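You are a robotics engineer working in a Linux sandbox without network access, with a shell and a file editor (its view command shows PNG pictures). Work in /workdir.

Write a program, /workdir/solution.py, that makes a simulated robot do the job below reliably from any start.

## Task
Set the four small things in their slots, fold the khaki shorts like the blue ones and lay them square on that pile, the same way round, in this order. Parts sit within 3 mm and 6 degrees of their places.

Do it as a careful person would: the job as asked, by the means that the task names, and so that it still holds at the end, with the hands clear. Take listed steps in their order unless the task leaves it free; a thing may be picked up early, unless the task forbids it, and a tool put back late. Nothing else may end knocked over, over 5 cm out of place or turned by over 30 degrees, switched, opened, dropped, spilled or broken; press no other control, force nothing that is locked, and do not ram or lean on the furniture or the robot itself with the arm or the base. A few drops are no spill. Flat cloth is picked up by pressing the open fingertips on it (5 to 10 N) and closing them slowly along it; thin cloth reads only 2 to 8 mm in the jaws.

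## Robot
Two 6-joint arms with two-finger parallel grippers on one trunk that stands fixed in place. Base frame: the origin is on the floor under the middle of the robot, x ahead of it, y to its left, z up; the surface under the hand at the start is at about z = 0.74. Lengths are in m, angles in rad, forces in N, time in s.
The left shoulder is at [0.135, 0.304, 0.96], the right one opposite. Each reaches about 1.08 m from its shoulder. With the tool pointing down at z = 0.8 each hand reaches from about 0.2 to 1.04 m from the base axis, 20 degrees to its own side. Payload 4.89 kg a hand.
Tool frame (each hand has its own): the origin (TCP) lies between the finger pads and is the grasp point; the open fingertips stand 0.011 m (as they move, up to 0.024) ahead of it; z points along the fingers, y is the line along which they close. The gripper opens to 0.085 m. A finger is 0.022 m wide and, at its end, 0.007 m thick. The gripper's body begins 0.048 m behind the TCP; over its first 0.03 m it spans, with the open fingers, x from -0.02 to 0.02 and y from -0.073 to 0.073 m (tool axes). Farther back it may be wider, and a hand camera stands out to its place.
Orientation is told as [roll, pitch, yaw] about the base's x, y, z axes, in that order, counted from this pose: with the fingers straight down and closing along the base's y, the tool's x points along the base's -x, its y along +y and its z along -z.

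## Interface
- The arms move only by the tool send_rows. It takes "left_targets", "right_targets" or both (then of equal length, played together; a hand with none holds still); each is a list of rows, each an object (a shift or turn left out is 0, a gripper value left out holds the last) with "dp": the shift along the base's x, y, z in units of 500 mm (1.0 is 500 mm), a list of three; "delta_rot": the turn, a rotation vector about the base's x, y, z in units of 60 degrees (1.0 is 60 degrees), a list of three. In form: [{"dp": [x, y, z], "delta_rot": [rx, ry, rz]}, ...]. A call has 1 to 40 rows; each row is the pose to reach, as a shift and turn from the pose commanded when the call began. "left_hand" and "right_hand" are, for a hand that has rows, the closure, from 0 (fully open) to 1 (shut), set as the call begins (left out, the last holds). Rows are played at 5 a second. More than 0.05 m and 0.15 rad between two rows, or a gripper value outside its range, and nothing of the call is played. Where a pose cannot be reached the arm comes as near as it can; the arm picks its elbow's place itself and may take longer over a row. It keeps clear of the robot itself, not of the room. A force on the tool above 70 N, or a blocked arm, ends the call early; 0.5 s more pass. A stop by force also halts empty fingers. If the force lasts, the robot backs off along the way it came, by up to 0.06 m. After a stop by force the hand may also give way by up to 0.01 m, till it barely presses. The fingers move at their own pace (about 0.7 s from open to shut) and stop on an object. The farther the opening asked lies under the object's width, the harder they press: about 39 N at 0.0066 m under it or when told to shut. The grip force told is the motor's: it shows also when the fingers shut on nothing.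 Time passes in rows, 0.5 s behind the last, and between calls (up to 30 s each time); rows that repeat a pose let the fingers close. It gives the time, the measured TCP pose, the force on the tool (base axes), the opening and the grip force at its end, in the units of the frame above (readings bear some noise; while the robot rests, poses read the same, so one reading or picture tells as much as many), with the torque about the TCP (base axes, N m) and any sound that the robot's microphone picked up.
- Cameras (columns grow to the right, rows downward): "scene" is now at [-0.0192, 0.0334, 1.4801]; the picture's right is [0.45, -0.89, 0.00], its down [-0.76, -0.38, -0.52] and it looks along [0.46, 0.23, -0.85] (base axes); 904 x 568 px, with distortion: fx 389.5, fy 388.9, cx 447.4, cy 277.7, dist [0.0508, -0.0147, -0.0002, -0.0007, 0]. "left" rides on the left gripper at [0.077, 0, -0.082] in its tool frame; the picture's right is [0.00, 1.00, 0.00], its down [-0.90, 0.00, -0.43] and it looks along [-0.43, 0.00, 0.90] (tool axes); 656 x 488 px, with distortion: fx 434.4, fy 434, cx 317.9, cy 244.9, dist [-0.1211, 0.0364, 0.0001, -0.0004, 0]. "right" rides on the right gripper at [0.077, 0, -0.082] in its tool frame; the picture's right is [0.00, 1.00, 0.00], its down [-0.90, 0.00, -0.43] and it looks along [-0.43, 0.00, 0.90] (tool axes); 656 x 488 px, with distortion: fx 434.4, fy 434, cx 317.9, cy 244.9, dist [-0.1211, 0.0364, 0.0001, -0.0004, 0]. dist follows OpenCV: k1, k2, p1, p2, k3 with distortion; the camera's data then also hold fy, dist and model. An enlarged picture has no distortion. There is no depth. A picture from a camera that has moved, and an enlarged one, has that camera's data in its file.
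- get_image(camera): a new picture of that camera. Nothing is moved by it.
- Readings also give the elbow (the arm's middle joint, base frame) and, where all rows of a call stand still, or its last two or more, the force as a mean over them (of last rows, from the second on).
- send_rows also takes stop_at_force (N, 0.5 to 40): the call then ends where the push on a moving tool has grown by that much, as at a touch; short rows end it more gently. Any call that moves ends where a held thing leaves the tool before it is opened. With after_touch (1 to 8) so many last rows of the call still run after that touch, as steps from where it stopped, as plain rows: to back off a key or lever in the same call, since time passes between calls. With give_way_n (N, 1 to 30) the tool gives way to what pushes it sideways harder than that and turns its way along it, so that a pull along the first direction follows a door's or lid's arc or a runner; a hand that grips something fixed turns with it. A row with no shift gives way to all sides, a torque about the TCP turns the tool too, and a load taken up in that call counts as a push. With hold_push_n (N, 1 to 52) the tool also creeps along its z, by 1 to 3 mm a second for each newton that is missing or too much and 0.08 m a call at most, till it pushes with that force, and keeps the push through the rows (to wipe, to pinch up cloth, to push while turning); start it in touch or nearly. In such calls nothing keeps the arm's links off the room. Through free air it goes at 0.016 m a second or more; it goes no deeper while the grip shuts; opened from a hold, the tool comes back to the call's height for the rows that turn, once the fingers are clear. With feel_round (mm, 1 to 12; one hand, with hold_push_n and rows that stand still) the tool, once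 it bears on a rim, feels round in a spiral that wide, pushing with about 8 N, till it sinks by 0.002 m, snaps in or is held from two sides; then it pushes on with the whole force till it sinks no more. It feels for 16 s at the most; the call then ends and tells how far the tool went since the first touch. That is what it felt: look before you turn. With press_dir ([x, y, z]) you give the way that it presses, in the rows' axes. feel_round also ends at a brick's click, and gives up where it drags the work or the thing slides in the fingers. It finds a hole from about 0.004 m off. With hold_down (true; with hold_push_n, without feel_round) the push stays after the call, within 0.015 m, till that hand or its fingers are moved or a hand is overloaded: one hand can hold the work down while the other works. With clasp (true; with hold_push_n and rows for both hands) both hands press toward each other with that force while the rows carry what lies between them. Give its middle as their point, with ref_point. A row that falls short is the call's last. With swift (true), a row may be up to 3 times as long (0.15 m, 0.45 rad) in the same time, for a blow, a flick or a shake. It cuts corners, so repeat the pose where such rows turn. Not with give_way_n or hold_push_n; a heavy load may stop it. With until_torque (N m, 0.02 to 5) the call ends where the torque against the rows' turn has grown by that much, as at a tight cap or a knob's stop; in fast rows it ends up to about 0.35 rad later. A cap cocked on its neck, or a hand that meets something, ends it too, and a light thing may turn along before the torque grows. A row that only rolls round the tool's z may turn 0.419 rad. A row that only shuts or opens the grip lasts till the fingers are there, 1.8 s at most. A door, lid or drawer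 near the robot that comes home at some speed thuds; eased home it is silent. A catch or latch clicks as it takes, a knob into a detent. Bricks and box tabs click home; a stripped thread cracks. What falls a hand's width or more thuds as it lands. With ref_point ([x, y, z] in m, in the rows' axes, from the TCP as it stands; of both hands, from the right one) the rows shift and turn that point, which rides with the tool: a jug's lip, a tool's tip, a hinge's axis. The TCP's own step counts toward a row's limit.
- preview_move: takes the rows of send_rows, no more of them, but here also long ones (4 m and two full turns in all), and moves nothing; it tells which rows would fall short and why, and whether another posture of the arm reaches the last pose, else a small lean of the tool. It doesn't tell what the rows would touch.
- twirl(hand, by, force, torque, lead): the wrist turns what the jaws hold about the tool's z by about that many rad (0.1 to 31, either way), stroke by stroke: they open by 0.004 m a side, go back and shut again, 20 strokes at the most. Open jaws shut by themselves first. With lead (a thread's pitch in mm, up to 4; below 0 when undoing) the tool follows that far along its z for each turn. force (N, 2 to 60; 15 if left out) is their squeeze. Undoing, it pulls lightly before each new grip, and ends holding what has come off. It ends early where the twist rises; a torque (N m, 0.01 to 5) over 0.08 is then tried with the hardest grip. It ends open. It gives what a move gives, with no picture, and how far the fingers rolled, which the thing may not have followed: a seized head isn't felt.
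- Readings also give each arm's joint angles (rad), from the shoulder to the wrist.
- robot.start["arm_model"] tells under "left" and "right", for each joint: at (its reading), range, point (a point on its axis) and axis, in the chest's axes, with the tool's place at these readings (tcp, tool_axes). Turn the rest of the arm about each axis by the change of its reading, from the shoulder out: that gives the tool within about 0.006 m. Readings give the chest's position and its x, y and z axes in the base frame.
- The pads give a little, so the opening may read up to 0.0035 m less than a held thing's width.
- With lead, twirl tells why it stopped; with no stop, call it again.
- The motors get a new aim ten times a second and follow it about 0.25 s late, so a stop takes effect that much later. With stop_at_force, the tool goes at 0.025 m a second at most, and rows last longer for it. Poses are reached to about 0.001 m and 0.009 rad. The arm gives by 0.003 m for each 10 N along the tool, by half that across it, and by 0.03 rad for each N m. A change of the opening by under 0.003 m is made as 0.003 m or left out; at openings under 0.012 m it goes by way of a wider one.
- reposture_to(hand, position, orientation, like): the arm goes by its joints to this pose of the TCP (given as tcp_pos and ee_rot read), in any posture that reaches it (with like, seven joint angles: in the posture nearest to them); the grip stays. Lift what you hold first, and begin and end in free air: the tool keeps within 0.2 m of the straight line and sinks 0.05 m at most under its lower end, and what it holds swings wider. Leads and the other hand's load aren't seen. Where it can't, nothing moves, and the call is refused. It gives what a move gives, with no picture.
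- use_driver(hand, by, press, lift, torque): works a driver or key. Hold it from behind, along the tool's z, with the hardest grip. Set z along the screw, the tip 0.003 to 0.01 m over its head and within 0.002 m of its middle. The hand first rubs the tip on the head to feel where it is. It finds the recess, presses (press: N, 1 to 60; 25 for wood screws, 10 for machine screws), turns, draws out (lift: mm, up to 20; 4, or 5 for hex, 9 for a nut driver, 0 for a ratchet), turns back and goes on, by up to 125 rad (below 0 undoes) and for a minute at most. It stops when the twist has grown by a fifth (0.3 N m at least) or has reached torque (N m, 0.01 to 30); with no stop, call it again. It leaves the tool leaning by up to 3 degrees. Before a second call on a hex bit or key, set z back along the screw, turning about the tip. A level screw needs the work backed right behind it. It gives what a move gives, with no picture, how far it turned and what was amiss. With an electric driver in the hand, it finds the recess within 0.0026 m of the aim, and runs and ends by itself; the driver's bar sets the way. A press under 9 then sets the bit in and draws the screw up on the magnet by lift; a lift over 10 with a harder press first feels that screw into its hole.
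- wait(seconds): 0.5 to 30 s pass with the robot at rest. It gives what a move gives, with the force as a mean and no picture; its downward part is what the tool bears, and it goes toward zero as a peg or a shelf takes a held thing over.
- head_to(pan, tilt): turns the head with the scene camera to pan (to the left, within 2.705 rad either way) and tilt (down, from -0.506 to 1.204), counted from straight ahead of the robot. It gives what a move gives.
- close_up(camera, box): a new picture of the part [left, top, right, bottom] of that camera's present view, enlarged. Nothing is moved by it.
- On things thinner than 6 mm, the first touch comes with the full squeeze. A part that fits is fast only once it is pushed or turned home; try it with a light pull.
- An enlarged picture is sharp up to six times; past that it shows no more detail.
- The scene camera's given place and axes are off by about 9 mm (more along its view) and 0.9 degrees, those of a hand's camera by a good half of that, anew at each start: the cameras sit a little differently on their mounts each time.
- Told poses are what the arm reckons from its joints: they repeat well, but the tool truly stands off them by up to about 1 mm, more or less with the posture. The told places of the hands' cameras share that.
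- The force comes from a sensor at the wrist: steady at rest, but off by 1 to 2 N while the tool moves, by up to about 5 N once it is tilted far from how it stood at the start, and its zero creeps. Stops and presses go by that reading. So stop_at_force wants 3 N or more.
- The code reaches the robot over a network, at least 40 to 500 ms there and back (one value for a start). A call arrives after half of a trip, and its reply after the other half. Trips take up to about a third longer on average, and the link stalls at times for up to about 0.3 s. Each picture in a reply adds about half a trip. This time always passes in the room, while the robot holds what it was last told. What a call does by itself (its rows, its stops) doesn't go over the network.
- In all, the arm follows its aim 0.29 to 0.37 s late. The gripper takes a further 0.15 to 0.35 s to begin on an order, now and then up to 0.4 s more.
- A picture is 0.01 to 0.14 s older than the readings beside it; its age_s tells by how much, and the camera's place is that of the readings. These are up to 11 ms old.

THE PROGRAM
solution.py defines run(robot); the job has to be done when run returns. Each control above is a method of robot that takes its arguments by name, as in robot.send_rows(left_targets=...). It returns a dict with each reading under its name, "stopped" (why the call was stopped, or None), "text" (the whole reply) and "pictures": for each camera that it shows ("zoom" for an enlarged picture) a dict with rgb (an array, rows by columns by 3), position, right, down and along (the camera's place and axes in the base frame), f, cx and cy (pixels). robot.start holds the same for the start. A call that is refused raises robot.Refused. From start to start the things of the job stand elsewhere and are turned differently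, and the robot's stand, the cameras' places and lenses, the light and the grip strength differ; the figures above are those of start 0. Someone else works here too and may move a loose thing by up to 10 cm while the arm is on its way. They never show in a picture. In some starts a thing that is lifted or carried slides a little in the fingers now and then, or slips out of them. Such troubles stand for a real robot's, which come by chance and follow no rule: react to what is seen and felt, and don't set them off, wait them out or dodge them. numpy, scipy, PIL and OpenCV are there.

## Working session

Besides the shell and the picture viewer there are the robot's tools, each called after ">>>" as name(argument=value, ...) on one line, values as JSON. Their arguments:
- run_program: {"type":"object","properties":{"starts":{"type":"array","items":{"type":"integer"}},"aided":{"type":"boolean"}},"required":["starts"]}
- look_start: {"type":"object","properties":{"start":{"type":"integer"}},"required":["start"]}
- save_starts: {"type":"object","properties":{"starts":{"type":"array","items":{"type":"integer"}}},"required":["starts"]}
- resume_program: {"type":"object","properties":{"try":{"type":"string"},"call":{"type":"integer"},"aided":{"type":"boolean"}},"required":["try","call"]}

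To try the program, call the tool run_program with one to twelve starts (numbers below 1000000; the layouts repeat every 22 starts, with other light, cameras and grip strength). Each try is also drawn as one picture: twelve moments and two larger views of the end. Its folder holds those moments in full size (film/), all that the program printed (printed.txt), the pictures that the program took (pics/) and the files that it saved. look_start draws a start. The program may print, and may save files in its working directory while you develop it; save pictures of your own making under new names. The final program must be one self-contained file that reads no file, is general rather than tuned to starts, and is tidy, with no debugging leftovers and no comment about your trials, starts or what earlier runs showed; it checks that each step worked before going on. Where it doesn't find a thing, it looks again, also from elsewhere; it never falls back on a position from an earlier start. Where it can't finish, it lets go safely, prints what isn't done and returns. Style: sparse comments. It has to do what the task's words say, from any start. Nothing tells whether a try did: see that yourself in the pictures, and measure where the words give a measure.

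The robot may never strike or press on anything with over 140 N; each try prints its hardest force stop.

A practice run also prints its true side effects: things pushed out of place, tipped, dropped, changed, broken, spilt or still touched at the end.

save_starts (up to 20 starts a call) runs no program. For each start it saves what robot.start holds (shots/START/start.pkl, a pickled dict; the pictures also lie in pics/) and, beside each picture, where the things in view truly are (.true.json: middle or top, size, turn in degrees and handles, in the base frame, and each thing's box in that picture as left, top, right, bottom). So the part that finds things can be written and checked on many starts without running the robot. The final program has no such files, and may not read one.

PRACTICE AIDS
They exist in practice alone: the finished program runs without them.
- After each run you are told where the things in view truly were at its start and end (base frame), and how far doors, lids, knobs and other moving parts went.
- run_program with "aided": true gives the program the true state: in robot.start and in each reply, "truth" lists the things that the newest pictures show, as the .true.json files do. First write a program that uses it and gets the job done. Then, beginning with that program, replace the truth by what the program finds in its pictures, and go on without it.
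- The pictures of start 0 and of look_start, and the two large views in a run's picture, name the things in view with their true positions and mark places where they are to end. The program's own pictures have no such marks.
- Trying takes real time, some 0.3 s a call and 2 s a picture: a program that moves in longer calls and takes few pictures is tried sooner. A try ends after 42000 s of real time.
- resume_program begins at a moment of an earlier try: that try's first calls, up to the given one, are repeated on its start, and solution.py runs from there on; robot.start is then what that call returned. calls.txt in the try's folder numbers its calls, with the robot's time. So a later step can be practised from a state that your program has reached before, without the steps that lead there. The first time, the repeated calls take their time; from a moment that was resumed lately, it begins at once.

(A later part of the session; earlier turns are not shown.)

```bash
cd /workdir && wc -l src/*.py && cat src/f_shorts.py
```

```text
  209 src/a_core.py
   79 src/b_vision.py
  180 src/c_partsee.py
  251 src/d_parts.py
  126 src/e_clothsee.py
  460 src/f_shorts.py
   24 src/m_dev1.py
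    4 src/m_none.py
   10 src/m_parts.py
   23 src/m_prev.py
   19 src/z_dev.py
 1385 total


# ---------------------------------------------------------------- the shorts

TOP = np.array([0.62, 0.0, 1.64])
# heading of the folded shorts' diagonal toward the corner where the crease meets the centre fold
DIAGONAL = 2.31


def level(h, p, roll=0.0, tilt=1.57):
    """A pose with the fingers pointing forward and inward."""
    return np.array(p, float), aim(-0.7 * SIDE[h], tilt, SIDE[h] * roll)


def beside(h):
    return level(h, [0.52, 0.26 * SIDE[h], 1.08], 0, 1.3)


def across(v):
    return np.array([-v[1], v[0]])


def tow(start, first, goal, last, length=0.24):
    """Places and headings for a corner that draws a sheet behind it like a trailer, within the left arm's reach."""
    def way(p):
        headings = np.interp(np.linspace(0, 1, 25), np.linspace(0, 1, 9), np.r_[first, p[1:]])
        ahead = np.c_[np.cos(headings), np.sin(headings)]
        return start + length * (ahead - ahead[0]) + p[0] / 24 * (np.cumsum(ahead, 0) - (ahead + ahead[0]) / 2), headings

    def misfit(p):
        places, headings = way(p)
        bend, beyond = np.diff(headings) * 24 / p[0] * length, np.linalg.norm(places - SHOULDER["left"][:2], axis=1) - 1.068
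        return np.r_[1000 * (places[-1] - goal), 60 * (headings[-1] - last), 0.5 * bend, 20 * np.maximum(abs(bend) - 0.9, 0), 300 * np.maximum(beyond, 0)]
    return way(least_squares(misfit, np.r_[np.linalg.norm(goal - start), np.linspace(first, last, 9)[1:]], max_nfev=40).x)


class Shorts:
    """Opens the heap out in the air, halves it on the bench, folds it by laying it down and draws it onto the pile."""

    def __init__(self, bot, kit):
        self.bot, self.kit = bot, kit
        self.middle = kit.world([-0.078, 0], BOARD)[:2]
        self.front = kit.world([kit.edge, 0], 0)[0]
        self.board = np.array([kit.world([x, y], z) for x in (-0.233, 0.077) for y in (-0.12, 0.12) for z in (TABLE, RIM + 0.01)])
        self.pile = self.rolls = self.apart = None
        self.drop = 0.435
        self.last = self.middle + [0, 0.45]

    # -- looking

    def overhead(self, h, xy, height, swivels=(0, 1.3, -1.3, 2.4, -2.4)):
        b = self.bot
        now = posture(h, *b.pose[h])[2]
        poses = [eye(h, at(xy, TABLE), height, swivel, 0) for swivel in swivels]
        cost = lambda pose: np.arccos(min(1, -(pose[1] @ LENS_AXES[:, 2])[2])) + 0.07 * abs(posture(h, *pose)[2] - now) + (not reaches(h, *pose))
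        b.go(h, min(poses, key=cost), grip=0.085, **FAST)
        return b.look(h)

    def cloth(self, view, low=TABLE + 0.003, high=TABLE + 0.012):
        return Patch(view, biggest(khaki(view, self.board)), low, high)

    def find_pile(self):
        for offset in ((0.05, 0.88), (0.05, 0.5), (0.1, 1.25), (0.4, 0.85), (0.05, 0.1)):
            xy = self.middle + offset
            for _ in range(3):
                view = self.overhead("left", xy, 0.5)
                patch = Patch(view, biggest(blue(view)), TABLE + 0.004, PILE_TOP)
                if patch.area < 0.01:
                    break
                place, error = patch.fit(np.arange(8) * np.pi / 4)
                trace(self.bot, "pile", place, error, patch.area, patch.whole)  # dev
                if error < 0.009 and abs(patch.area - 0.068) < 0.012 and np.linalg.norm(patch.middle - xy) < 0.12:
                    self.pile = np.array([*place[:2], heading(rot2(place[2])[:, 0])])
                    return
                xy = patch.middle
        raise Trouble("the blue pile wasn't found")

    def find(self):
        """The hand on whose side the shorts lie, and their outline."""
        b = self.bot
        for xy in [self.last] + [self.middle + offset for offset in ((-0.05, -0.28), (0, 0.45), (0.05, 0.88), (0.1, 0), (0.4, 0.45))]:
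            for _ in range(3):
                h = "left" if xy[1] > self.middle[1] - 0.1 else "right"
                if np.linalg.norm(b.pose[OTHER[h]][0] - parked(OTHER[h])[0]) > 0.01:
                    b.go(OTHER[h], parked(OTHER[h]), grip=0.085, **FAST)
                patch = self.cloth(self.overhead(h, xy, 0.48), TABLE + 0.003, TABLE + 0.03)
                if patch.area < 0.008:
                    break
                if np.linalg.norm(patch.middle - xy) < 0.1:
                    return h, patch
                xy = patch.middle
        raise Trouble("the khaki shorts weren't found")

    # -- gripping

    def holds(self, h):
        return 0.0008 < self.bot.width(h) < 0.02

    def check(self, *hands):
        if not all(map(self.holds, hands)):
            raise Trouble("the cloth isn't in the fingers")

    def pinch(self, h, xy, R, width, z=TABLE):
        b = self.bot
        p = at(xy, z) - fingertip(width) * R[:, 2]
        b.go(h, (p + 0.07 * UP, R), (p + 0.03 * UP, R), grip=width, rest=1, **FAST)
        b.go(h, (p - 0.008 * UP, R), stop_at_force=4)
        trace(b, "touch", h); peek(b, h)  # dev
        b.go(h, b.pose[h], grip=0, rows=3, hold_push_n=8, press_dir=[0, 0, -1])
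        trace(b, "pinch", h)  # dev
        self.last = np.array(xy)

    def let_go(self, *hands, width=0.04, rise=0.0):
        b = self.bot
        b.move({**{h: b.pose[h] for h in hands}, "rows": 4}, {h: b.shifted(h, rise * UP - 0.07 * b.pose[h][1][:, 2]) for h in hands}, grip={h: width for h in hands}, step=0.03)

    def stroke_off(self, way, *hands, height=0.011):
        """Lets go, and strokes the pinched edge flat with the trailing finger."""
        b, width, stops = self.bot, 0.06, [{}, {}, {}]
        for h in hands:
            p, R = b.pose[h]
            tips = np.array([[x, y, fingertip(width)] for x in (-0.011, 0.011) for y in (-width / 2, width / 2)]) @ R.T
            for stop, ahead, rise in zip(stops, (0, 0.065, 0.07), (0, 0, 0.06)):
                stop[h] = at(p[:2] + ahead * way, TABLE + height + rise - tips[:, 2].min()), R
        b.move({**{h: b.pose[h] for h in hands}, "rows": 4}, {**stops[0], "rows": 2}, {**stops[1], "rows": 5}, stops[2], grip={h: width for h in hands})

    def hoist(self, h):
        """Takes the cloth straight up, then to the middle, where the other hand can get at it."""
        b = self.bot
        p, R = b.pose[h]
        p = at(p, max(p[2], 1.3))
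        stops = [{h: nearest(h, p, R, 0.78), "rows": 7}] if b.pose[h][0][2] < 1.2 else []
        b.move(*stops, {h: level(h, TOP, 1.57), "rows": 14}, **FAST)
        b.go(OTHER[h], beside(OTHER[h]), grip=0.085, **FAST)
        trace(b, "hoisted", h)  # dev
        self.check(h)

    def pick_up(self):
        b = self.bot
        h, patch = self.find()
        inside = grid(patch.middle, (0.2, 0.2), 0, 0.015)[..., :2].reshape(-1, 2)
        far = np.linalg.norm(inside - SHOULDER[h][:2], axis=1)
        over_board = box_distance(inside - self.middle, np.array([0.145, 0.11])) < 0.04
        depth = -polygon_distance(inside, patch.ring[::3])
        xy = inside[(np.minimum(depth, 0.06) - 0.1 * np.linalg.norm(inside - patch.middle, axis=1) - np.maximum(far - 0.95, 0) * 0.5 - 0.05 * over_board).argmax()]
        R = pitched(h, at(xy, 0.81), aim(heading(xy - SHOULDER[h][:2])))
        on_pile = self.pile is not None and polygon_distance((xy - self.pile[:2]) @ rot2(self.pile[2]), FOLDED) < 0.03
        trace(b, "found", h, xy, patch.area, patch.middle)  # dev
        if patch.area < 0.055 and not on_pile:
            b.go(h, (at(xy, TABLE + 0.19), R), (at(xy, TABLE + 0.085), R), **FAST)
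            b.jaw(h, 0, rest=1)
            trace(b, "grabbed", h)  # dev
        if not self.holds(h):
            self.pinch(h, xy, R, 0.06, RIM + 0.02 if on_pile or box_distance(xy - self.middle, np.array([0.145, 0.11])) < 0.04 else TABLE + 0.008)
        self.check(h)
        return h

    # -- in the air

    def silhouette(self, x):
        """The hanging cloth as the head sees it, on an upright plane: a mask indexed by y and z, and its points."""
        view = self.bot.look("scene")
        X = np.stack(np.meshgrid(x, np.arange(-0.4, 0.401, 0.005), np.arange(0.85, 1.5, 0.005), indexing="ij"), -1)[0]
        return biggest(view.sample(X, khaki(view, self.board)), (abs(X[..., 1]) < 0.2) & (X[..., 2] > 1.15)) > 0, X

    def take_tip(self, h):
        """Takes the lowest corner of the cloth that hangs from the other hand."""
        b, axis = self.bot, TOP + [0.015, -0.01 * SIDE[OTHER[h]], 0]
        mask, X = self.silhouette(axis[0])
        if mask.sum() < 100:
            raise Trouble("no cloth hangs from the hand")
        height = max(0.97, X[mask][:, 2].min() + 0.02)
        for attempt in range(5):
            groups = []
            for azimuth in (1.3, 0.45):
                R = aim(-SIDE[h] * azimuth, 1.13)
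                b.go(h, (at(axis, height) - R @ (LENS + 0.3 * LENS_AXES[:, 2]), R), grip=0.085, **FAST)
                groups.append([(view, khaki(view, self.board)) for view in [b.look(h) for _ in range(3)]])
            tip = hanging_tip(groups, axis, height, 0.028)
            trace(b, "tip", h, tip, height)  # dev
            if tip is None:
                height = max(0.95, height + (-0.08, 0.16)[attempt % 2])
                continue
            p, R = level(h, tip)
            under = p - 0.062 * UP
            b.move({h: (under - 0.11 * R[:, 2], R)}, {h: (under, R)}, {h: (p, R), "rows": 3}, **FAST)
            b.jaw(h, 0, rest=1)
            trace(b, "took", h); peek(b, h)  # dev
            if self.holds(h):
                return
            b.go(h, (under, R), (under - 0.13 * R[:, 2], R), grip=0.085, rows=2, **FAST)
            self.check(OTHER[h])
            height = tip[2]
        raise Trouble("the hanging corner couldn't be caught")

    def wheel(self, upper, lower, sweep, length, middle, ends):
        """Swings the two hands about their middle, the upper one out to its own side."""
        b = self.bot
        (p, R), (q, Q) = b.pose[upper], b.pose[lower]
        start, stops = np.linalg.norm(p - q), []
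        for s in np.arange(1, 15) / 14:
            arm = (start + (length - start) * min(1, 2.5 * s) - 0.03 * np.sin(np.pi * s)) / 2 * np.array([0, SIDE[upper] * np.sin(sweep * s), np.cos(sweep * s)])
            arm += (1 - s) * (p - q - start * UP) / 2
            centre = (1 - s) * (p + q) / 2 + s * middle
            stops.append({upper: (centre + arm, blend(R, ends[upper], s)), lower: (centre - arm, blend(Q, ends[lower], s))})
        b.move(*stops, **FAST)
        self.check(lower)

    def swap(self, upper):
        """Brings the lower hand to the top; the upper one lets go at the bottom."""
        b, lower = self.bot, OTHER[upper]
        length = min(0.42, 0.9 * np.linalg.norm(b.pose[upper][0] - b.pose[lower][0]))
        self.wheel(upper, lower, 2.9, length, TOP - length / 2 * np.array([0, 0.24 * SIDE[lower], 0.97]), {upper: level(upper, TOP, 0, 0.9)[1], lower: level(lower, TOP, 1.57)[1]})
        away = b.shifted(upper, [0, 0.05 * SIDE[upper], 0] - 0.14 * b.pose[upper][1][:, 2])
        b.move({upper: b.pose[upper], "rows": 4}, {upper: away, "rows": 3}, {upper: beside(upper)}, grip={upper: 0.085}, **FAST)
        trace(b, "swapped", lower)  # dev
        self.check(lower)

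    def spread(self, upper):
        """Holds the cloth out between the hands. Returns None if it hangs evenly from both hems, else the hand to keep it."""
        b, lower = self.bot, OTHER[upper]
        length = np.linalg.norm(b.pose[upper][0] - b.pose[lower][0])
        self.wheel(upper, lower, np.pi / 2, min(0.62, length - 0.025), np.array([0.58, 0, 1.55]), {h: aim(0, 0.9, 1.57 * SIDE[h]) for h in HANDS})
        self.check(upper)
        mask, X = self.silhouette(0.58)
        if mask.sum() < 100:
            raise Trouble("no cloth hangs from the hands")
        P = X[mask]
        bottom = P[P[:, 2] < P[:, 2].min() + 0.07, 1]
        trace(b, "spread", length, np.ptp(bottom), bottom.mean(), 1.55 - P[:, 2].min())  # dev
        if np.ptp(bottom) > 0.27 and abs(bottom.mean()) < 0.075:
            self.drop = np.clip(1.55 - P[P[:, 2] < P[:, 2].min() + 0.07, 2].mean() + 0.03, 0.41, 0.46)
            return None
        return "right" if bottom.mean() > 0 else "left"

    def take_hems(self, holder):
        """Goes from lowest corner to lowest corner till each hand has the outer corner of a hem."""
        b = self.bot
        self.hoist(holder)
        for attempt in range(6):
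            self.take_tip(OTHER[holder])
            if attempt in (0, 3) or np.linalg.norm(b.pose["left"][0] - b.pose["right"][0]) < 0.58:
                self.swap(holder)
                holder = OTHER[holder]
                continue
            holder = self.spread(holder)
            if holder is None:
                return
            other = OTHER[holder]
            b.move({holder: level(holder, TOP + [0, 0.05 * SIDE[holder], 0], 1.57), other: level(other, [0.58, 0.25 * SIDE[other], 1.25], 0, 0.9)}, rows=10, **FAST)
            self.let_go(other, width=0.085)
            b.move({holder: level(holder, TOP, 1.57), other: beside(other)}, rows=7, **FAST)
        raise Trouble("the hems weren't found")

    # -- on the bench

    def lay_out(self):
        """Drags the shorts out flat beside the board, the waistband toward the robot."""
        b = self.bot
        x, y = max(self.front + 0.07, min(0.54, 0.62 - 0.8 * self.middle[1])), self.middle[1] + 0.41
        start, span = max(x - 0.19, self.front + 0.015), b.pose["left"][0][1] - b.pose["right"][0][1]

        def both(height):
            lying = self.drop - height
            tilt = np.interp(lying, [0, 0.17], [0.25, 1.0])
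            axes = {"left": aim(0, tilt, 1.2), "right": aim(0.5 * tilt, tilt, 0.5 * tilt - 1.57)}
            poses = {}
            for h in HANDS:
                p = np.array([np.interp(lying, [0, 0.17, 0.24, 0.38], [start, x + 0.225, x + 0.31, x + 0.37]), y + SIDE[h] * (span - np.interp(height, [0.06, 0.2], [0.04, 0])) / 2, TABLE + height])
                while not reaches(h, p, leaned(h, p, axes[h])):
                    p[0] -= 0.008
                poses[h] = p, leaned(h, p, axes[h])
            return poses
        b.move({**both(self.drop + 0.06), "rows": 14}, rest=3, **FAST)
        b.move(*map(both, np.linspace(self.drop, 0.06, 12)), step=0.04)
        self.let_go(*HANDS, width=0.06, rise=0.08)
        b.go("right", (at([0.45, y - 0.5], 1.05), aim(0.6, 0.6)), **FAST)
        self.last = np.array([x + 0.07, y])
        trace(b, "laid")  # dev

    def halve(self):
        """Lays the waistband's left end on its right one. Returns the doubled band's folded end and open end."""
        b, h = self.bot, "left"
        for _ in range(2):
            patch = self.cloth(self.overhead(h, self.last, 0.48, [-heading(self.last - SHOULDER[h][:2])]), TABLE + 0.002, TABLE + 0.005)
            left, right, error = patch.waistband(0) if patch.area > 0.05 else (None, None, 1)
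            trace(b, "waistband", left, right, error, patch.area)  # dev
            if left is not None and right is not None:
                break
            self.last = self.last + [0.08, 0]
        if left is None or right is None or error > 0.014 or not 0.33 < np.linalg.norm(right - left) < 0.4:
            raise Trouble("the waistband doesn't lie flat")
        u = unit(right - left)
        v = across(u)
        start, end = left + (V["bite"] - 0.022) * u + V["v"] * v, right - (V["bite"] - 0.022 + V["short"]) * u + (V["v"] + V["back"]) * v
        self.pinch(h, start, aim(heading(v)), 0.044)
        self.check(h)
        radius = np.linalg.norm(end - start) / 2
        arc = lambda t: at(start + (end - start) * (1 - np.cos(t)) / 2 + 0.51 * radius * np.sin(t) * v, TABLE + 0.029 + 0.6 * radius * np.sin(t) + 0.012 * t / np.pi)
        b.go(h, *((arc(t), aim(heading(v))) for t in np.linspace(0, np.pi, 17)[1:]))
        trace(b, "halved"); peek(b, h)  # dev
        self.check(h)
        self.stroke_off(u, h, height=V["wipe"])
        middle = (left + right) / 2
        patch = self.cloth(self.overhead(h, middle + 0.1 * v + 0.09 * u, 0.38, [heading(v) - heading(middle - SHOULDER[h][:2])]), TABLE + 0.003, TABLE + 0.008)
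        ends = [patch.corner(middle, u, v), patch.corner(right, -u, v)] if patch.area > 0.02 else [None]
        trace(b, "doubled", *ends, middle, right)  # dev
        if any(end is None for end in ends) or not 0.15 < np.linalg.norm(ends[1] - ends[0]) < 0.22:
            raise Trouble("the waistband isn't folded in half")
        return ends

    def take_pair(self, yaw, grips, width):
        """Pinches two corners from outside; a grip is a place, the way inward (from yaw) and the hand's roll."""
        b = self.bot
        b.go("left", nearest("left", at(grips["left"][0] + rot2(yaw) @ [0, 0.12], 1.0), aim(yaw, 0, grips["left"][2] - grips["left"][1])), **FAST)
        for h in ("right", "left"):
            xy, inward, roll = grips[h]
            self.pinch(h, xy, pitched(h, at(xy, 0.83), aim(yaw + inward, 0.17, roll)), width)
            self.check(h)
            b.go(h, b.shifted(h, 0.01 * UP))
        self.rolls = {h: roll - inward for h, (_, inward, roll) in grips.items()}
        self.apart = np.linalg.norm((b.pose["left"][0] - b.pose["right"][0])[:2])

    def bar(self, p, yaw, tilt=0.0, sag=0.0):
        """Poses of both hands with an edge between them, the left one at p and the right one lower by the angle sag."""
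        frame = spin(yaw) @ turn([sag, 0, 0])
        return {h: nearest(h, p - frame[:, 1] * self.apart * (h == "right"), frame @ aim(0, tilt, self.rolls[h])) for h in HANDS}

    def tauten(self, p, yaw, most):
        b = self.bot
        self.apart = min(self.apart + 0.025, most)
        b.move(self.bar(p, yaw), step=0.002, stop_at_force=4)
        self.apart = np.linalg.norm(b.pose["left"][0] - b.pose["right"][0])
        self.check(*HANDS)

    def take_band(self, fold, ends):
        """Lifts the shorts by both ends of the doubled waistband."""
        b = self.bot
        u = unit(ends - fold)
        v = across(u)
        self.take_pair(heading(v), {"left": (fold + 0.018 * u + 0.015 * v, 0, 1.57), "right": (ends - V["inset"] * u + 0.015 * v, 0, -1.57)}, 0.048)
        top = np.array([min(fold[0] + 0.1, 0.62), min(fold[1], 0.36), 1.29])
        b.move(self.bar(at((fold + top[:2]) / 2 + [0.05, 0], 1.05), heading(v) / 2), self.bar(top, 0), step=0.04)
        self.tauten(top, 0, 0.17)
        trace(b, "hanging", self.apart); peek(b, "scene")  # dev

    def fold(self):
        """Lays the legs down, then the waist back over them."""
        b = self.bot
        corner, yaw = self.middle + [0.315, 0.375], -0.785
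        if np.linalg.norm(corner + rot2(yaw) @ [-0.11, -0.17] - SHOULDER["right"][:2]) > V["site"]:
            corner, yaw = np.array([max(0.5, self.front + 0.035), self.middle[1] - 0.135]), 0.0

        def stop(x, z, tilt=0.0):
            sag = V["sag"] * np.clip((z - 0.27) / 0.1, 0, 1)
            return self.bar(at(corner + rot2(yaw) @ [x, -0.018 - z * sag], TABLE + z), yaw - sag, tilt, sag)
        b.move({**stop(0.28, 0.54), "rows": 14}, rest=3, **FAST)
        trace(b, "over site", corner, yaw); peek(b, "scene")  # dev
        b.move(*(stop(*way) for way in SLAY[:5]), step=0.035)  # dev
        trace(b, "legs"); peek(b, "scene")  # dev
        b.move(*(stop(*way) for way in SLAY[5:]), step=0.035)
        self.check(*HANDS)
        self.stroke_off(rot2(yaw)[:, 0], *HANDS, height=V["wipe2"])
        b.go("right", b.shifted("right", [-0.05, -0.1, 0.15]), parked("right"), grip=0.085, **FAST)
        self.last = corner + rot2(yaw) @ [0.136, -0.15]
        return yaw

    def pack(self, yaw, low, high):
        """Outline, place and faults of the folded shorts."""
        patch = self.cloth(self.overhead("left", self.last, 0.46), low, high)
        if patch.area < 0.03:
            raise Trouble("the folded shorts weren't seen")
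        place, error = patch.fit([yaw])
        xy = patch.local(place)
        size = np.ptp(xy, axis=0) - np.ptp(FOLDED, axis=0)
        out = polygon_distance(xy, FOLDED)
        trace(self.bot, "pack", place, error, size, out.max(), out.min(), patch.area, patch.whole)  # dev
        return patch, place, max(abs(size).max(), out.max(), -0.6 * out.min())

    def ferry(self, grips, yaw):
        """Carries the folded shorts over the board, hanging from both ends of the crease; the left hand keeps its hold."""
        b = self.bot
        yaw = heading(across(grips["right"][0] - grips["left"][0]))
        self.take_pair(yaw, grips, 0.06)
        start = b.pose["left"][0][:2]
        top = at(start + rot2(yaw) @ [0.14, 0], TABLE + 0.36)
        b.move(self.bar(at(start + rot2(yaw) @ [0.05, 0], TABLE + 0.17), yaw), self.bar(top, yaw), step=0.04)
        self.tauten(top, yaw, 0.26)
        trace(b, "pack up", self.apart); peek(b, "scene")  # dev
        yaw, y = V["land"], self.middle[1] + 0.3
        x = min(self.middle[0] + 0.12, SHOULDER["right"][0] + np.sqrt(1.04 ** 2 - (y - SHOULDER["right"][1]) ** 2))
        stop = lambda back, z: self.bar(at([x, y] + rot2(yaw) @ [back, self.apart], TABLE + z), yaw)
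        b.move({**stop(LAND[0][0], 0.36), "rows": 14}, rest=3, **FAST)
        b.move(*(stop(*way) for way in LAND), step=0.035)
        trace(b, "landed"); peek(b, "scene")  # dev
        self.check(*HANDS)
        self.let_go("right", rise=0.04)
        b.go("right", b.shifted("right", [-0.1, -0.2, 0.1]), parked("right"), grip=0.085, **FAST)
        return yaw

    def carry(self, patch, place):
        """Draws the folded shorts onto the pile by their thickest corner."""
        b, h, yaw = self.bot, "left", place[2]
        grips = {}
        for hand, corner in zip(HANDS, FOLDED[[0, -1]]):
            corner, out = place[:2] + rot2(yaw) @ corner, rot2(yaw + SIDE[hand] * DIAGONAL)[:, 0]
            grips[hand] = corner + (((patch.points - corner) @ out).max() - 0.02) * out, SIDE[hand] * (DIAGONAL - np.pi), -1.57 * SIDE[hand]
        if place[1] < self.middle[1]:
            yaw = self.ferry(grips, yaw)
        else:
            xy, inward, roll = grips[h]
            self.pinch(h, xy, pitched(h, at(xy, 0.83), aim(yaw + inward, 0.17, roll)), 0.06)
            self.check(h)
        start, last = b.pose[h][0], self.pile[2] + DIAGONAL
        goal = self.pile[:2] + rot2(self.pile[2]) @ FOLDED[0] - V["pull"] * rot2(last)[:, 0]
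        places, headings = tow(start[:2], yaw + DIAGONAL, goal, last)
        heights = np.interp(np.linspace(0, 1, len(places)), [0, 0.15, 0.7, 1], [start[2], PILE_TOP + V["low"], PILE_TOP + V["low"], PILE_TOP + 0.04])
        tilts = 0.6 * np.clip((1.04 - np.linalg.norm(places - SHOULDER[h][:2], axis=1)) / 0.1, 0.15, 1)
        b.go(h, *(nearest(h, at(xy, z), aim(ahead + np.pi, tilt, -1.57), 0.812) for xy, z, ahead, tilt in zip(places, heights, headings, tilts)), step=0.04)
        trace(b, "drawn", goal, headings[-1] - last); peek(b, h)  # dev
        self.check(h)
        self.let_go(h, width=0.035, rise=0.03)
        self.last = self.pile[:2]

    def neat(self, slack):
        patch, place, fault = self.pack(self.pile[2], PILE_TOP + 0.002, PILE_TOP + 0.012)
        xy = patch.local(self.pile)
        edges = np.r_[xy.min(0) - FOLDED.min(0), xy.max(0) - FOLDED.max(0)]
        trace(self.bot, "edges", edges, place - self.pile)  # dev
        return fault < slack and abs(edges).max() < slack and abs(place[2] - self.pile[2]) < 5 * slack

    def put_down(self):
        """Sets what the hands hold down on the free part of the bench, and parks them."""
        b = self.bot
        for h in ("right", "left"):
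            p, R = b.pose[h]
            if self.holds(h) and not self.holds(OTHER[h]) and p[2] > 0.95:
                self.last = np.array([max(0.55, self.front + 0.17), self.middle[1] + (0.42 if h == "left" else -0.27)])
                b.go(h, nearest(h, at(p, max(p[2], 1.5)), R, 0.78), nearest(h, at(self.last, 1.5), aim(0, 0.9, SIDE[h]), 0.78), rows=7, rest=3, **FAST)
                b.go(h, nearest(h, at(self.last, 0.86), aim(0, 0.3, SIDE[h])), rows=12, **FAST)
            self.let_go(h, width=0.085, rise=0.05)
            b.go(h, parked(h), **FAST)

    def attempt(self, slack):
        self.bot.call("head_to", pan=0, tilt=0.35)
        self.take_hems(self.pick_up())
        self.lay_out()
        self.find_pile()
        self.take_band(*self.halve())
        patch, place, fault = self.pack(self.fold(), TABLE + 0.004, TABLE + 0.014)
        if fault > slack + 0.012:
            raise Trouble("the fold came out untidy")
        self.carry(patch, place)
        if not self.neat(slack):
            raise Trouble("the shorts don't lie neatly on the pile")


V = dict(bite=0.04, v=0.033, short=0.018, back=0.0, wipe=0.011, wipe2=0.012, inset=0.028, site=1.01, sag=0.0, land=-0.85, pull=0.025, low=0.07)
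SLAY = [(0.26, 0.465), (0.165, 0.43), (0.05, 0.375), (-0.04, 0.315, -0.15), (-0.11, 0.26, -0.3), (0, 0.255), (0.11, 0.21), (0.195, 0.125), (0.24, 0.045)]
LAND = [(0.31, 0.3), (0.25, 0.255), (0.17, 0.195), (0.08, 0.125), (0, 0.055)]
```

```bash
cd /workdir && cat src/m_dev1.py src/z_dev.py build.py && cat src/a_core.py
```

```text
VARIANTS = {
    154: dict(), 155: dict(bite=.03, site=0), 156: dict(wipe=.008, wipe2=.009, sag=.2), 157: dict(wipe=.014, wipe2=.015), 158: dict(bite=.03, wipe=.008), 159: dict(sag=.2),
    160: dict(bite=.022, short=.02), 163: dict(bite=.03, wipe=.014, inset=.02), 164: dict(bite=.03, inset=.035), 166: dict(), 168: dict(wipe=.008, wipe2=.009, inset=.02), 169: dict(bite=.022, short=.02, sag=.2)}


def run(robot):
    dev_open(); V.update(VARIANTS.get(dev_start(), {}))
    try:
        b = Bot(robot); kit = Kit(b)
        kit.survey()
        kit.seat_all(); trace(b, "done", kit.done)
        sh = Shorts(b, kit); t0 = b.state["clock"]; LIMIT[0] = t0 + 270
        while b.state["clock"] - t0 < 125:
            try:
                sh.attempt(0.03); trace(b, "NEAT"); break
            except Trouble as e:
                trace(b, "TROUBLE", e); sh.put_down()
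        LIMIT[0] = 1e9
        b.go("left", b.shifted("left", 0.05 * UP), parked("left"), **FAST)
        kit.verify(); trace(b, "verified", kit.done)
    except Exception:
        LOG[0].write(traceback.format_exc()); print(traceback.format_exc()[-120:])


import json, os, time, traceback
LIMIT = [1e9]; LOG = [None]; T0 = time.time()
def trace(b, *a):
    if LOG[0] is None: return
    if b.state['clock'] > LIMIT[0]: raise TimeoutError
    s = b.state; r = lambda v, n=3: np.round(v, n).tolist()
    f = lambda v: r(v, 4) if isinstance(v, (np.ndarray, float, np.floating)) else v
    if a[0] == "pic":
        LOG[1].write(json.dumps(dict(t=s["clock"], cam=a[1], mount=b.mount[a[1]].tolist(), truth=s.get("truth"), **{k: s[k] for k in s if k.endswith(("_tcp_pos", "_ee_rot", "_width", "_force"))})) + "\n"); LOG[1].flush(); return
    print(f"[{s['clock']:.1f}|{time.time() - T0:.0f}]", *map(f, a), "| L", r(s["left_tcp_pos"]), r(s["left_force"], 1), s["left_width"], "R", r(s["right_tcp_pos"]), r(s["right_force"], 1), s["right_width"], (s["stopped"] or "")[:90], file=LOG[0], flush=True)
def dev_open():
    LOG[:] = open("log.txt", "w"), open("pics.jsonl", "w")
def dev_start():
    return int(os.getcwd().split("start")[-1])
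PEEK = [True]
def peek(b, cam):
    if PEEK[0]: b.look(cam)
"""build.py MAIN [final]: joins src/*.py into solution.py (or OUT); 'final' strips the lines marked # dev."""
import sys, glob, os
def text(main, final=False):
    files = sorted(glob.glob("/workdir/src/[a-l]_*.py")) + [f"/workdir/src/{main}.py"] + ([] if final else ["/workdir/src/z_dev.py"])
    s = "".join(open(f).read() for f in files)
    return "".join(l for l in s.splitlines(True) if not (final and l.rstrip().endswith("# dev")))
if __name__ == "__main__":
    open(os.environ.get("OUT", "/workdir/solution.py"), "w").write(text(sys.argv[1], len(sys.argv) > 2))
"""Seats four small parts in their caddy, then folds the khaki shorts and lays them on the blue pile."""
from itertools import product

import cv2
import numpy as np
from scipy.ndimage import label
from scipy.optimize import least_squares
from scipy.spatial.transform import Rotation as Rot

HANDS = ("left", "right")
SIDE = {"left": 1, "right": -1}
OTHER = {"left": "right", "right": "left"}
SHOULDER = {"left": np.array([0.06, 0.42, 0.96]), "right": np.array([0.06, -0.42, 0.96])}
DOWN = np.diag([-1.0, 1.0, -1.0])
UP = np.array([0.0, 0.0, 1.0])
LENS = np.array([0.077, 0, -0.082])
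LENS_AXES = np.array([[0, -0.902, -0.431], [1, 0, 0], [0, -0.431, 0.902]])
FAST = dict(step=0.12, swing=0.36)
TABLE = 0.74


class Trouble(Exception):
    pass


# ---------------------------------------------------------------- geometry

def unit(v):
    return np.asarray(v) / np.linalg.norm(v)


def rot2(a):
    return np.array([[np.cos(a), -np.sin(a)], [np.sin(a), np.cos(a)]])


def heading(v):
    return np.arctan2(v[1], v[0])


def at(xy, z):
    return np.array([xy[0], xy[1], z])


def turn(v):
    return Rot.from_rotvec(v).as_matrix()


def spin(a):
    return turn([0, 0, a])


def rotvec(R):
    return Rot.from_matrix(R).as_rotvec()


def angle(Ra, Rb):
    return np.linalg.norm(rotvec(Rb @ Ra.T))


def blend(Ra, Rb, s):
    return turn(rotvec(Rb @ Ra.T) * s) @ Ra


def aim(azimuth, tilt=0.0, roll=0.0):
    """Tool axes with the fingers tilted from straight down toward an azimuth."""
    return spin(azimuth) @ turn([0, -tilt, 0]) @ DOWN @ spin(roll)


def fingertip(width):
    return np.interp(width, [0.02, 0.043, 0.06, 0.075, 0.085], [0.025, 0.0235, 0.0205, 0.016, 0.012])


def closure(width):
    return float(np.clip(1 - width / 0.085, 0, 1))


def posture(h, p, R):
    """The arm's stretch (0.817 at most), azimuth and last joint's angle at a pose."""
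    w = np.asarray(p) - 0.242 * R[:, 2] - SHOULDER[h]
    azimuth = heading(w) + SIDE[h] * np.arcsin(min(1, 0.134 / np.hypot(w[0], w[1])))
    axis = unit(np.cross(R[:, 2], [-np.sin(azimuth), np.cos(azimuth), 1e-6]))
    w = w - 0.1 * axis
    return np.hypot(w[:2] @ rot2(azimuth)[:, 0], w[2]), azimuth, np.arctan2(np.cross(axis, R[:, 0]) @ R[:, 2], -axis @ R[:, 0])


def outward(azimuth, a):
    return turn(a * np.array([np.sin(azimuth), -np.cos(azimuth), 0]))


def leaned(h, p, R):
    """R, leaned outward as far as the arm needs to reach p."""
    azimuth = posture(h, p, R)[1]
    return min((outward(azimuth, a) @ R for a in np.arange(0, 1.5, 0.04)), key=lambda Q: max(0.8, posture(h, p, Q)[0]))


def pitched(h, p, R):
    """R, turned about the line along which the jaws close as far as the arm needs to reach p."""
    return min((R @ turn([0, a, 0]) for a in sorted(np.arange(-0.8, 0.81, 0.04), key=abs)), key=lambda Q: max(0.8, posture(h, p, Q)[0]))


def nearest(h, p, R, limit=0.803):
    """The pose, leaned and then drawn in toward the shoulder till the arm reaches it."""
    Q = leaned(h, p, R)
    while posture(h, p, Q)[0] > limit:
        p = p - 0.002 * unit(at(p - SHOULDER[h], 0))
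    return p, Q


def reaches(h, p, R):
    stretch, _, wrist = posture(h, p, R)
    return 0.2 < stretch <= 0.803 and abs(wrist) < 2.8


def eye(h, target, distance, swivel=0.0, slant=0.44):
    """A pose from which the hand's camera looks at a point."""
    azimuth = heading(target - SHOULDER[h])
    poses = []
    for a in np.arange(0, 1.2, 0.04):
        R = outward(azimuth, a) @ aim(azimuth + swivel, slant - 0.44)
        poses.append((target - R @ (LENS + distance * LENS_AXES[:, 2]), R))
    return min(poses, key=lambda pose: max(0.79, posture(h, *pose)[0]))


def parked(h):
    return np.array([0.42, 0.6 * SIDE[h], 1.13]), aim(0.3 * SIDE[h])


# ---------------------------------------------------------------- the robot

class Bot:
    def __init__(self, robot):
        self.robot = robot
        self.state = dict(robot.start)
        self.pose = {h: self.measured(h) for h in HANDS}
        self.mount = {camera: np.zeros(6) for camera in HANDS + ("scene",)}

    def measured(self, h):
        return np.array(self.state[h + "_tcp_pos"], float), Rot.from_euler("xyz", self.state[h + "_ee_rot"]).as_matrix() @ DOWN

    def width(self, h):
        return self.state[h + "_width"]

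    def call(self, name, **args):
        self.state.update(getattr(self.robot, name)(**args))
        return self.state

    def look(self, camera):
        view = View(self.call("get_image", camera=camera)["pictures"][camera], self.mount[camera])
        if camera in HANDS:
            view.hidden = jaws(view, self.width(camera))
        trace(self, "pic", camera)  # dev
        return view

    def rows(self, h, start, goal, step, swing, least=1):
        """Poses from start to goal; a long roll goes the way that the last joint allows."""
        (p, R), (q, Q) = start, goal
        a, b = posture(h, p, R)[2], posture(h, q, Q)[2]
        if abs(b - a) < 2.5:
            a = b = 0
        R, Q = R @ spin(a), Q @ spin(b)
        n = int(max(least, np.ceil(max(np.linalg.norm(q - p) / step, (angle(R, Q) + abs(b - a)) / swing) - 1e-6)))
        return [(p + (q - p) * s, blend(R, Q, s) @ spin(-a - (b - a) * s)) for s in np.arange(1, n + 1) / n]

    def move(self, *stops, step=0.045, swing=0.14, rows=1, rest=0, grip=None, **options):
        """Takes the hands through the stops, each a dict of poses. Returns why it was stopped, if it was."""
        paths = {h: [self.pose[h]] for h in HANDS if h in stops[0]}
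        for stop in stops:
            legs = lambda n: {h: self.rows(h, paths[h][-1], stop[h], step, swing, n) for h in paths}
            for h, leg in legs(max(map(len, legs(stop.get("rows", rows)).values()))).items():
                paths[h] += leg
        return self.play({h: path[1:] + path[-1:] * rest for h, path in paths.items()}, grip, **options)

    def row(self, h, p, R):
        p0, R0 = self.pose[h]
        return {"dp": ((p - p0) / 0.5).tolist(), "delta_rot": (rotvec(R @ R0.T) / (np.pi / 3)).tolist()}

    def clear(self, h, p, R):
        """Whether the arm gets to a pose without meeting the robot itself."""
        row = self.row(h, p, R @ spin(posture(h, p, R)[2]))
        return "would meet" not in self.robot.preview_move(**{h + "_targets": [row]})["text"]

    def play(self, paths, grip=None, **options):
        while all(paths.values()):
            count = min(next((i for i, (_, R) in enumerate(path[:40]) if angle(self.pose[h][1], R) > 2.8), 40) for h, path in paths.items())
            args = {h + "_hand": closure(width) for h, width in (grip or {}).items()}
            for h, path in paths.items():
                args[h + "_targets"] = [self.row(h, *pose) for pose in path[:count]]
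                if any(np.linalg.norm(p - q) > 0.049 or angle(Q, R) > 0.147 for (q, Q), (p, R) in zip([self.pose[h]] + path, path[:count])):
                    args["swift"] = True
            stopped = self.call("send_rows", **args, **options)["stopped"]
            for h, path in paths.items():
                goal, got = path[:count][-1], self.measured(h)
                astray = np.linalg.norm(goal[0] - got[0]) > 0.008 or angle(goal[1], got[1]) > 0.08
                self.pose[h] = got if stopped or astray or "hold_push_n" in options else goal
                if astray and not stopped and not options: trace(self, "ASTRAY", h, goal[0], angle(goal[1], got[1]))  # dev
            if stopped:
                if "stop_at_force" not in options: trace(self, "STOPPED")  # dev
                return stopped
            paths, grip = {h: path[count:] for h, path in paths.items()}, None
        return None

    def go(self, h, *poses, grip=None, **options):
        return self.move(*({h: pose} for pose in poses), grip=None if grip is None else {h: grip}, **options)

    def shifted(self, h, by):
        return self.pose[h][0] + by, self.pose[h][1]

    def jaw(self, h, width, **options):
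        return self.go(h, self.pose[h], grip=width, rows=3, **options)
```

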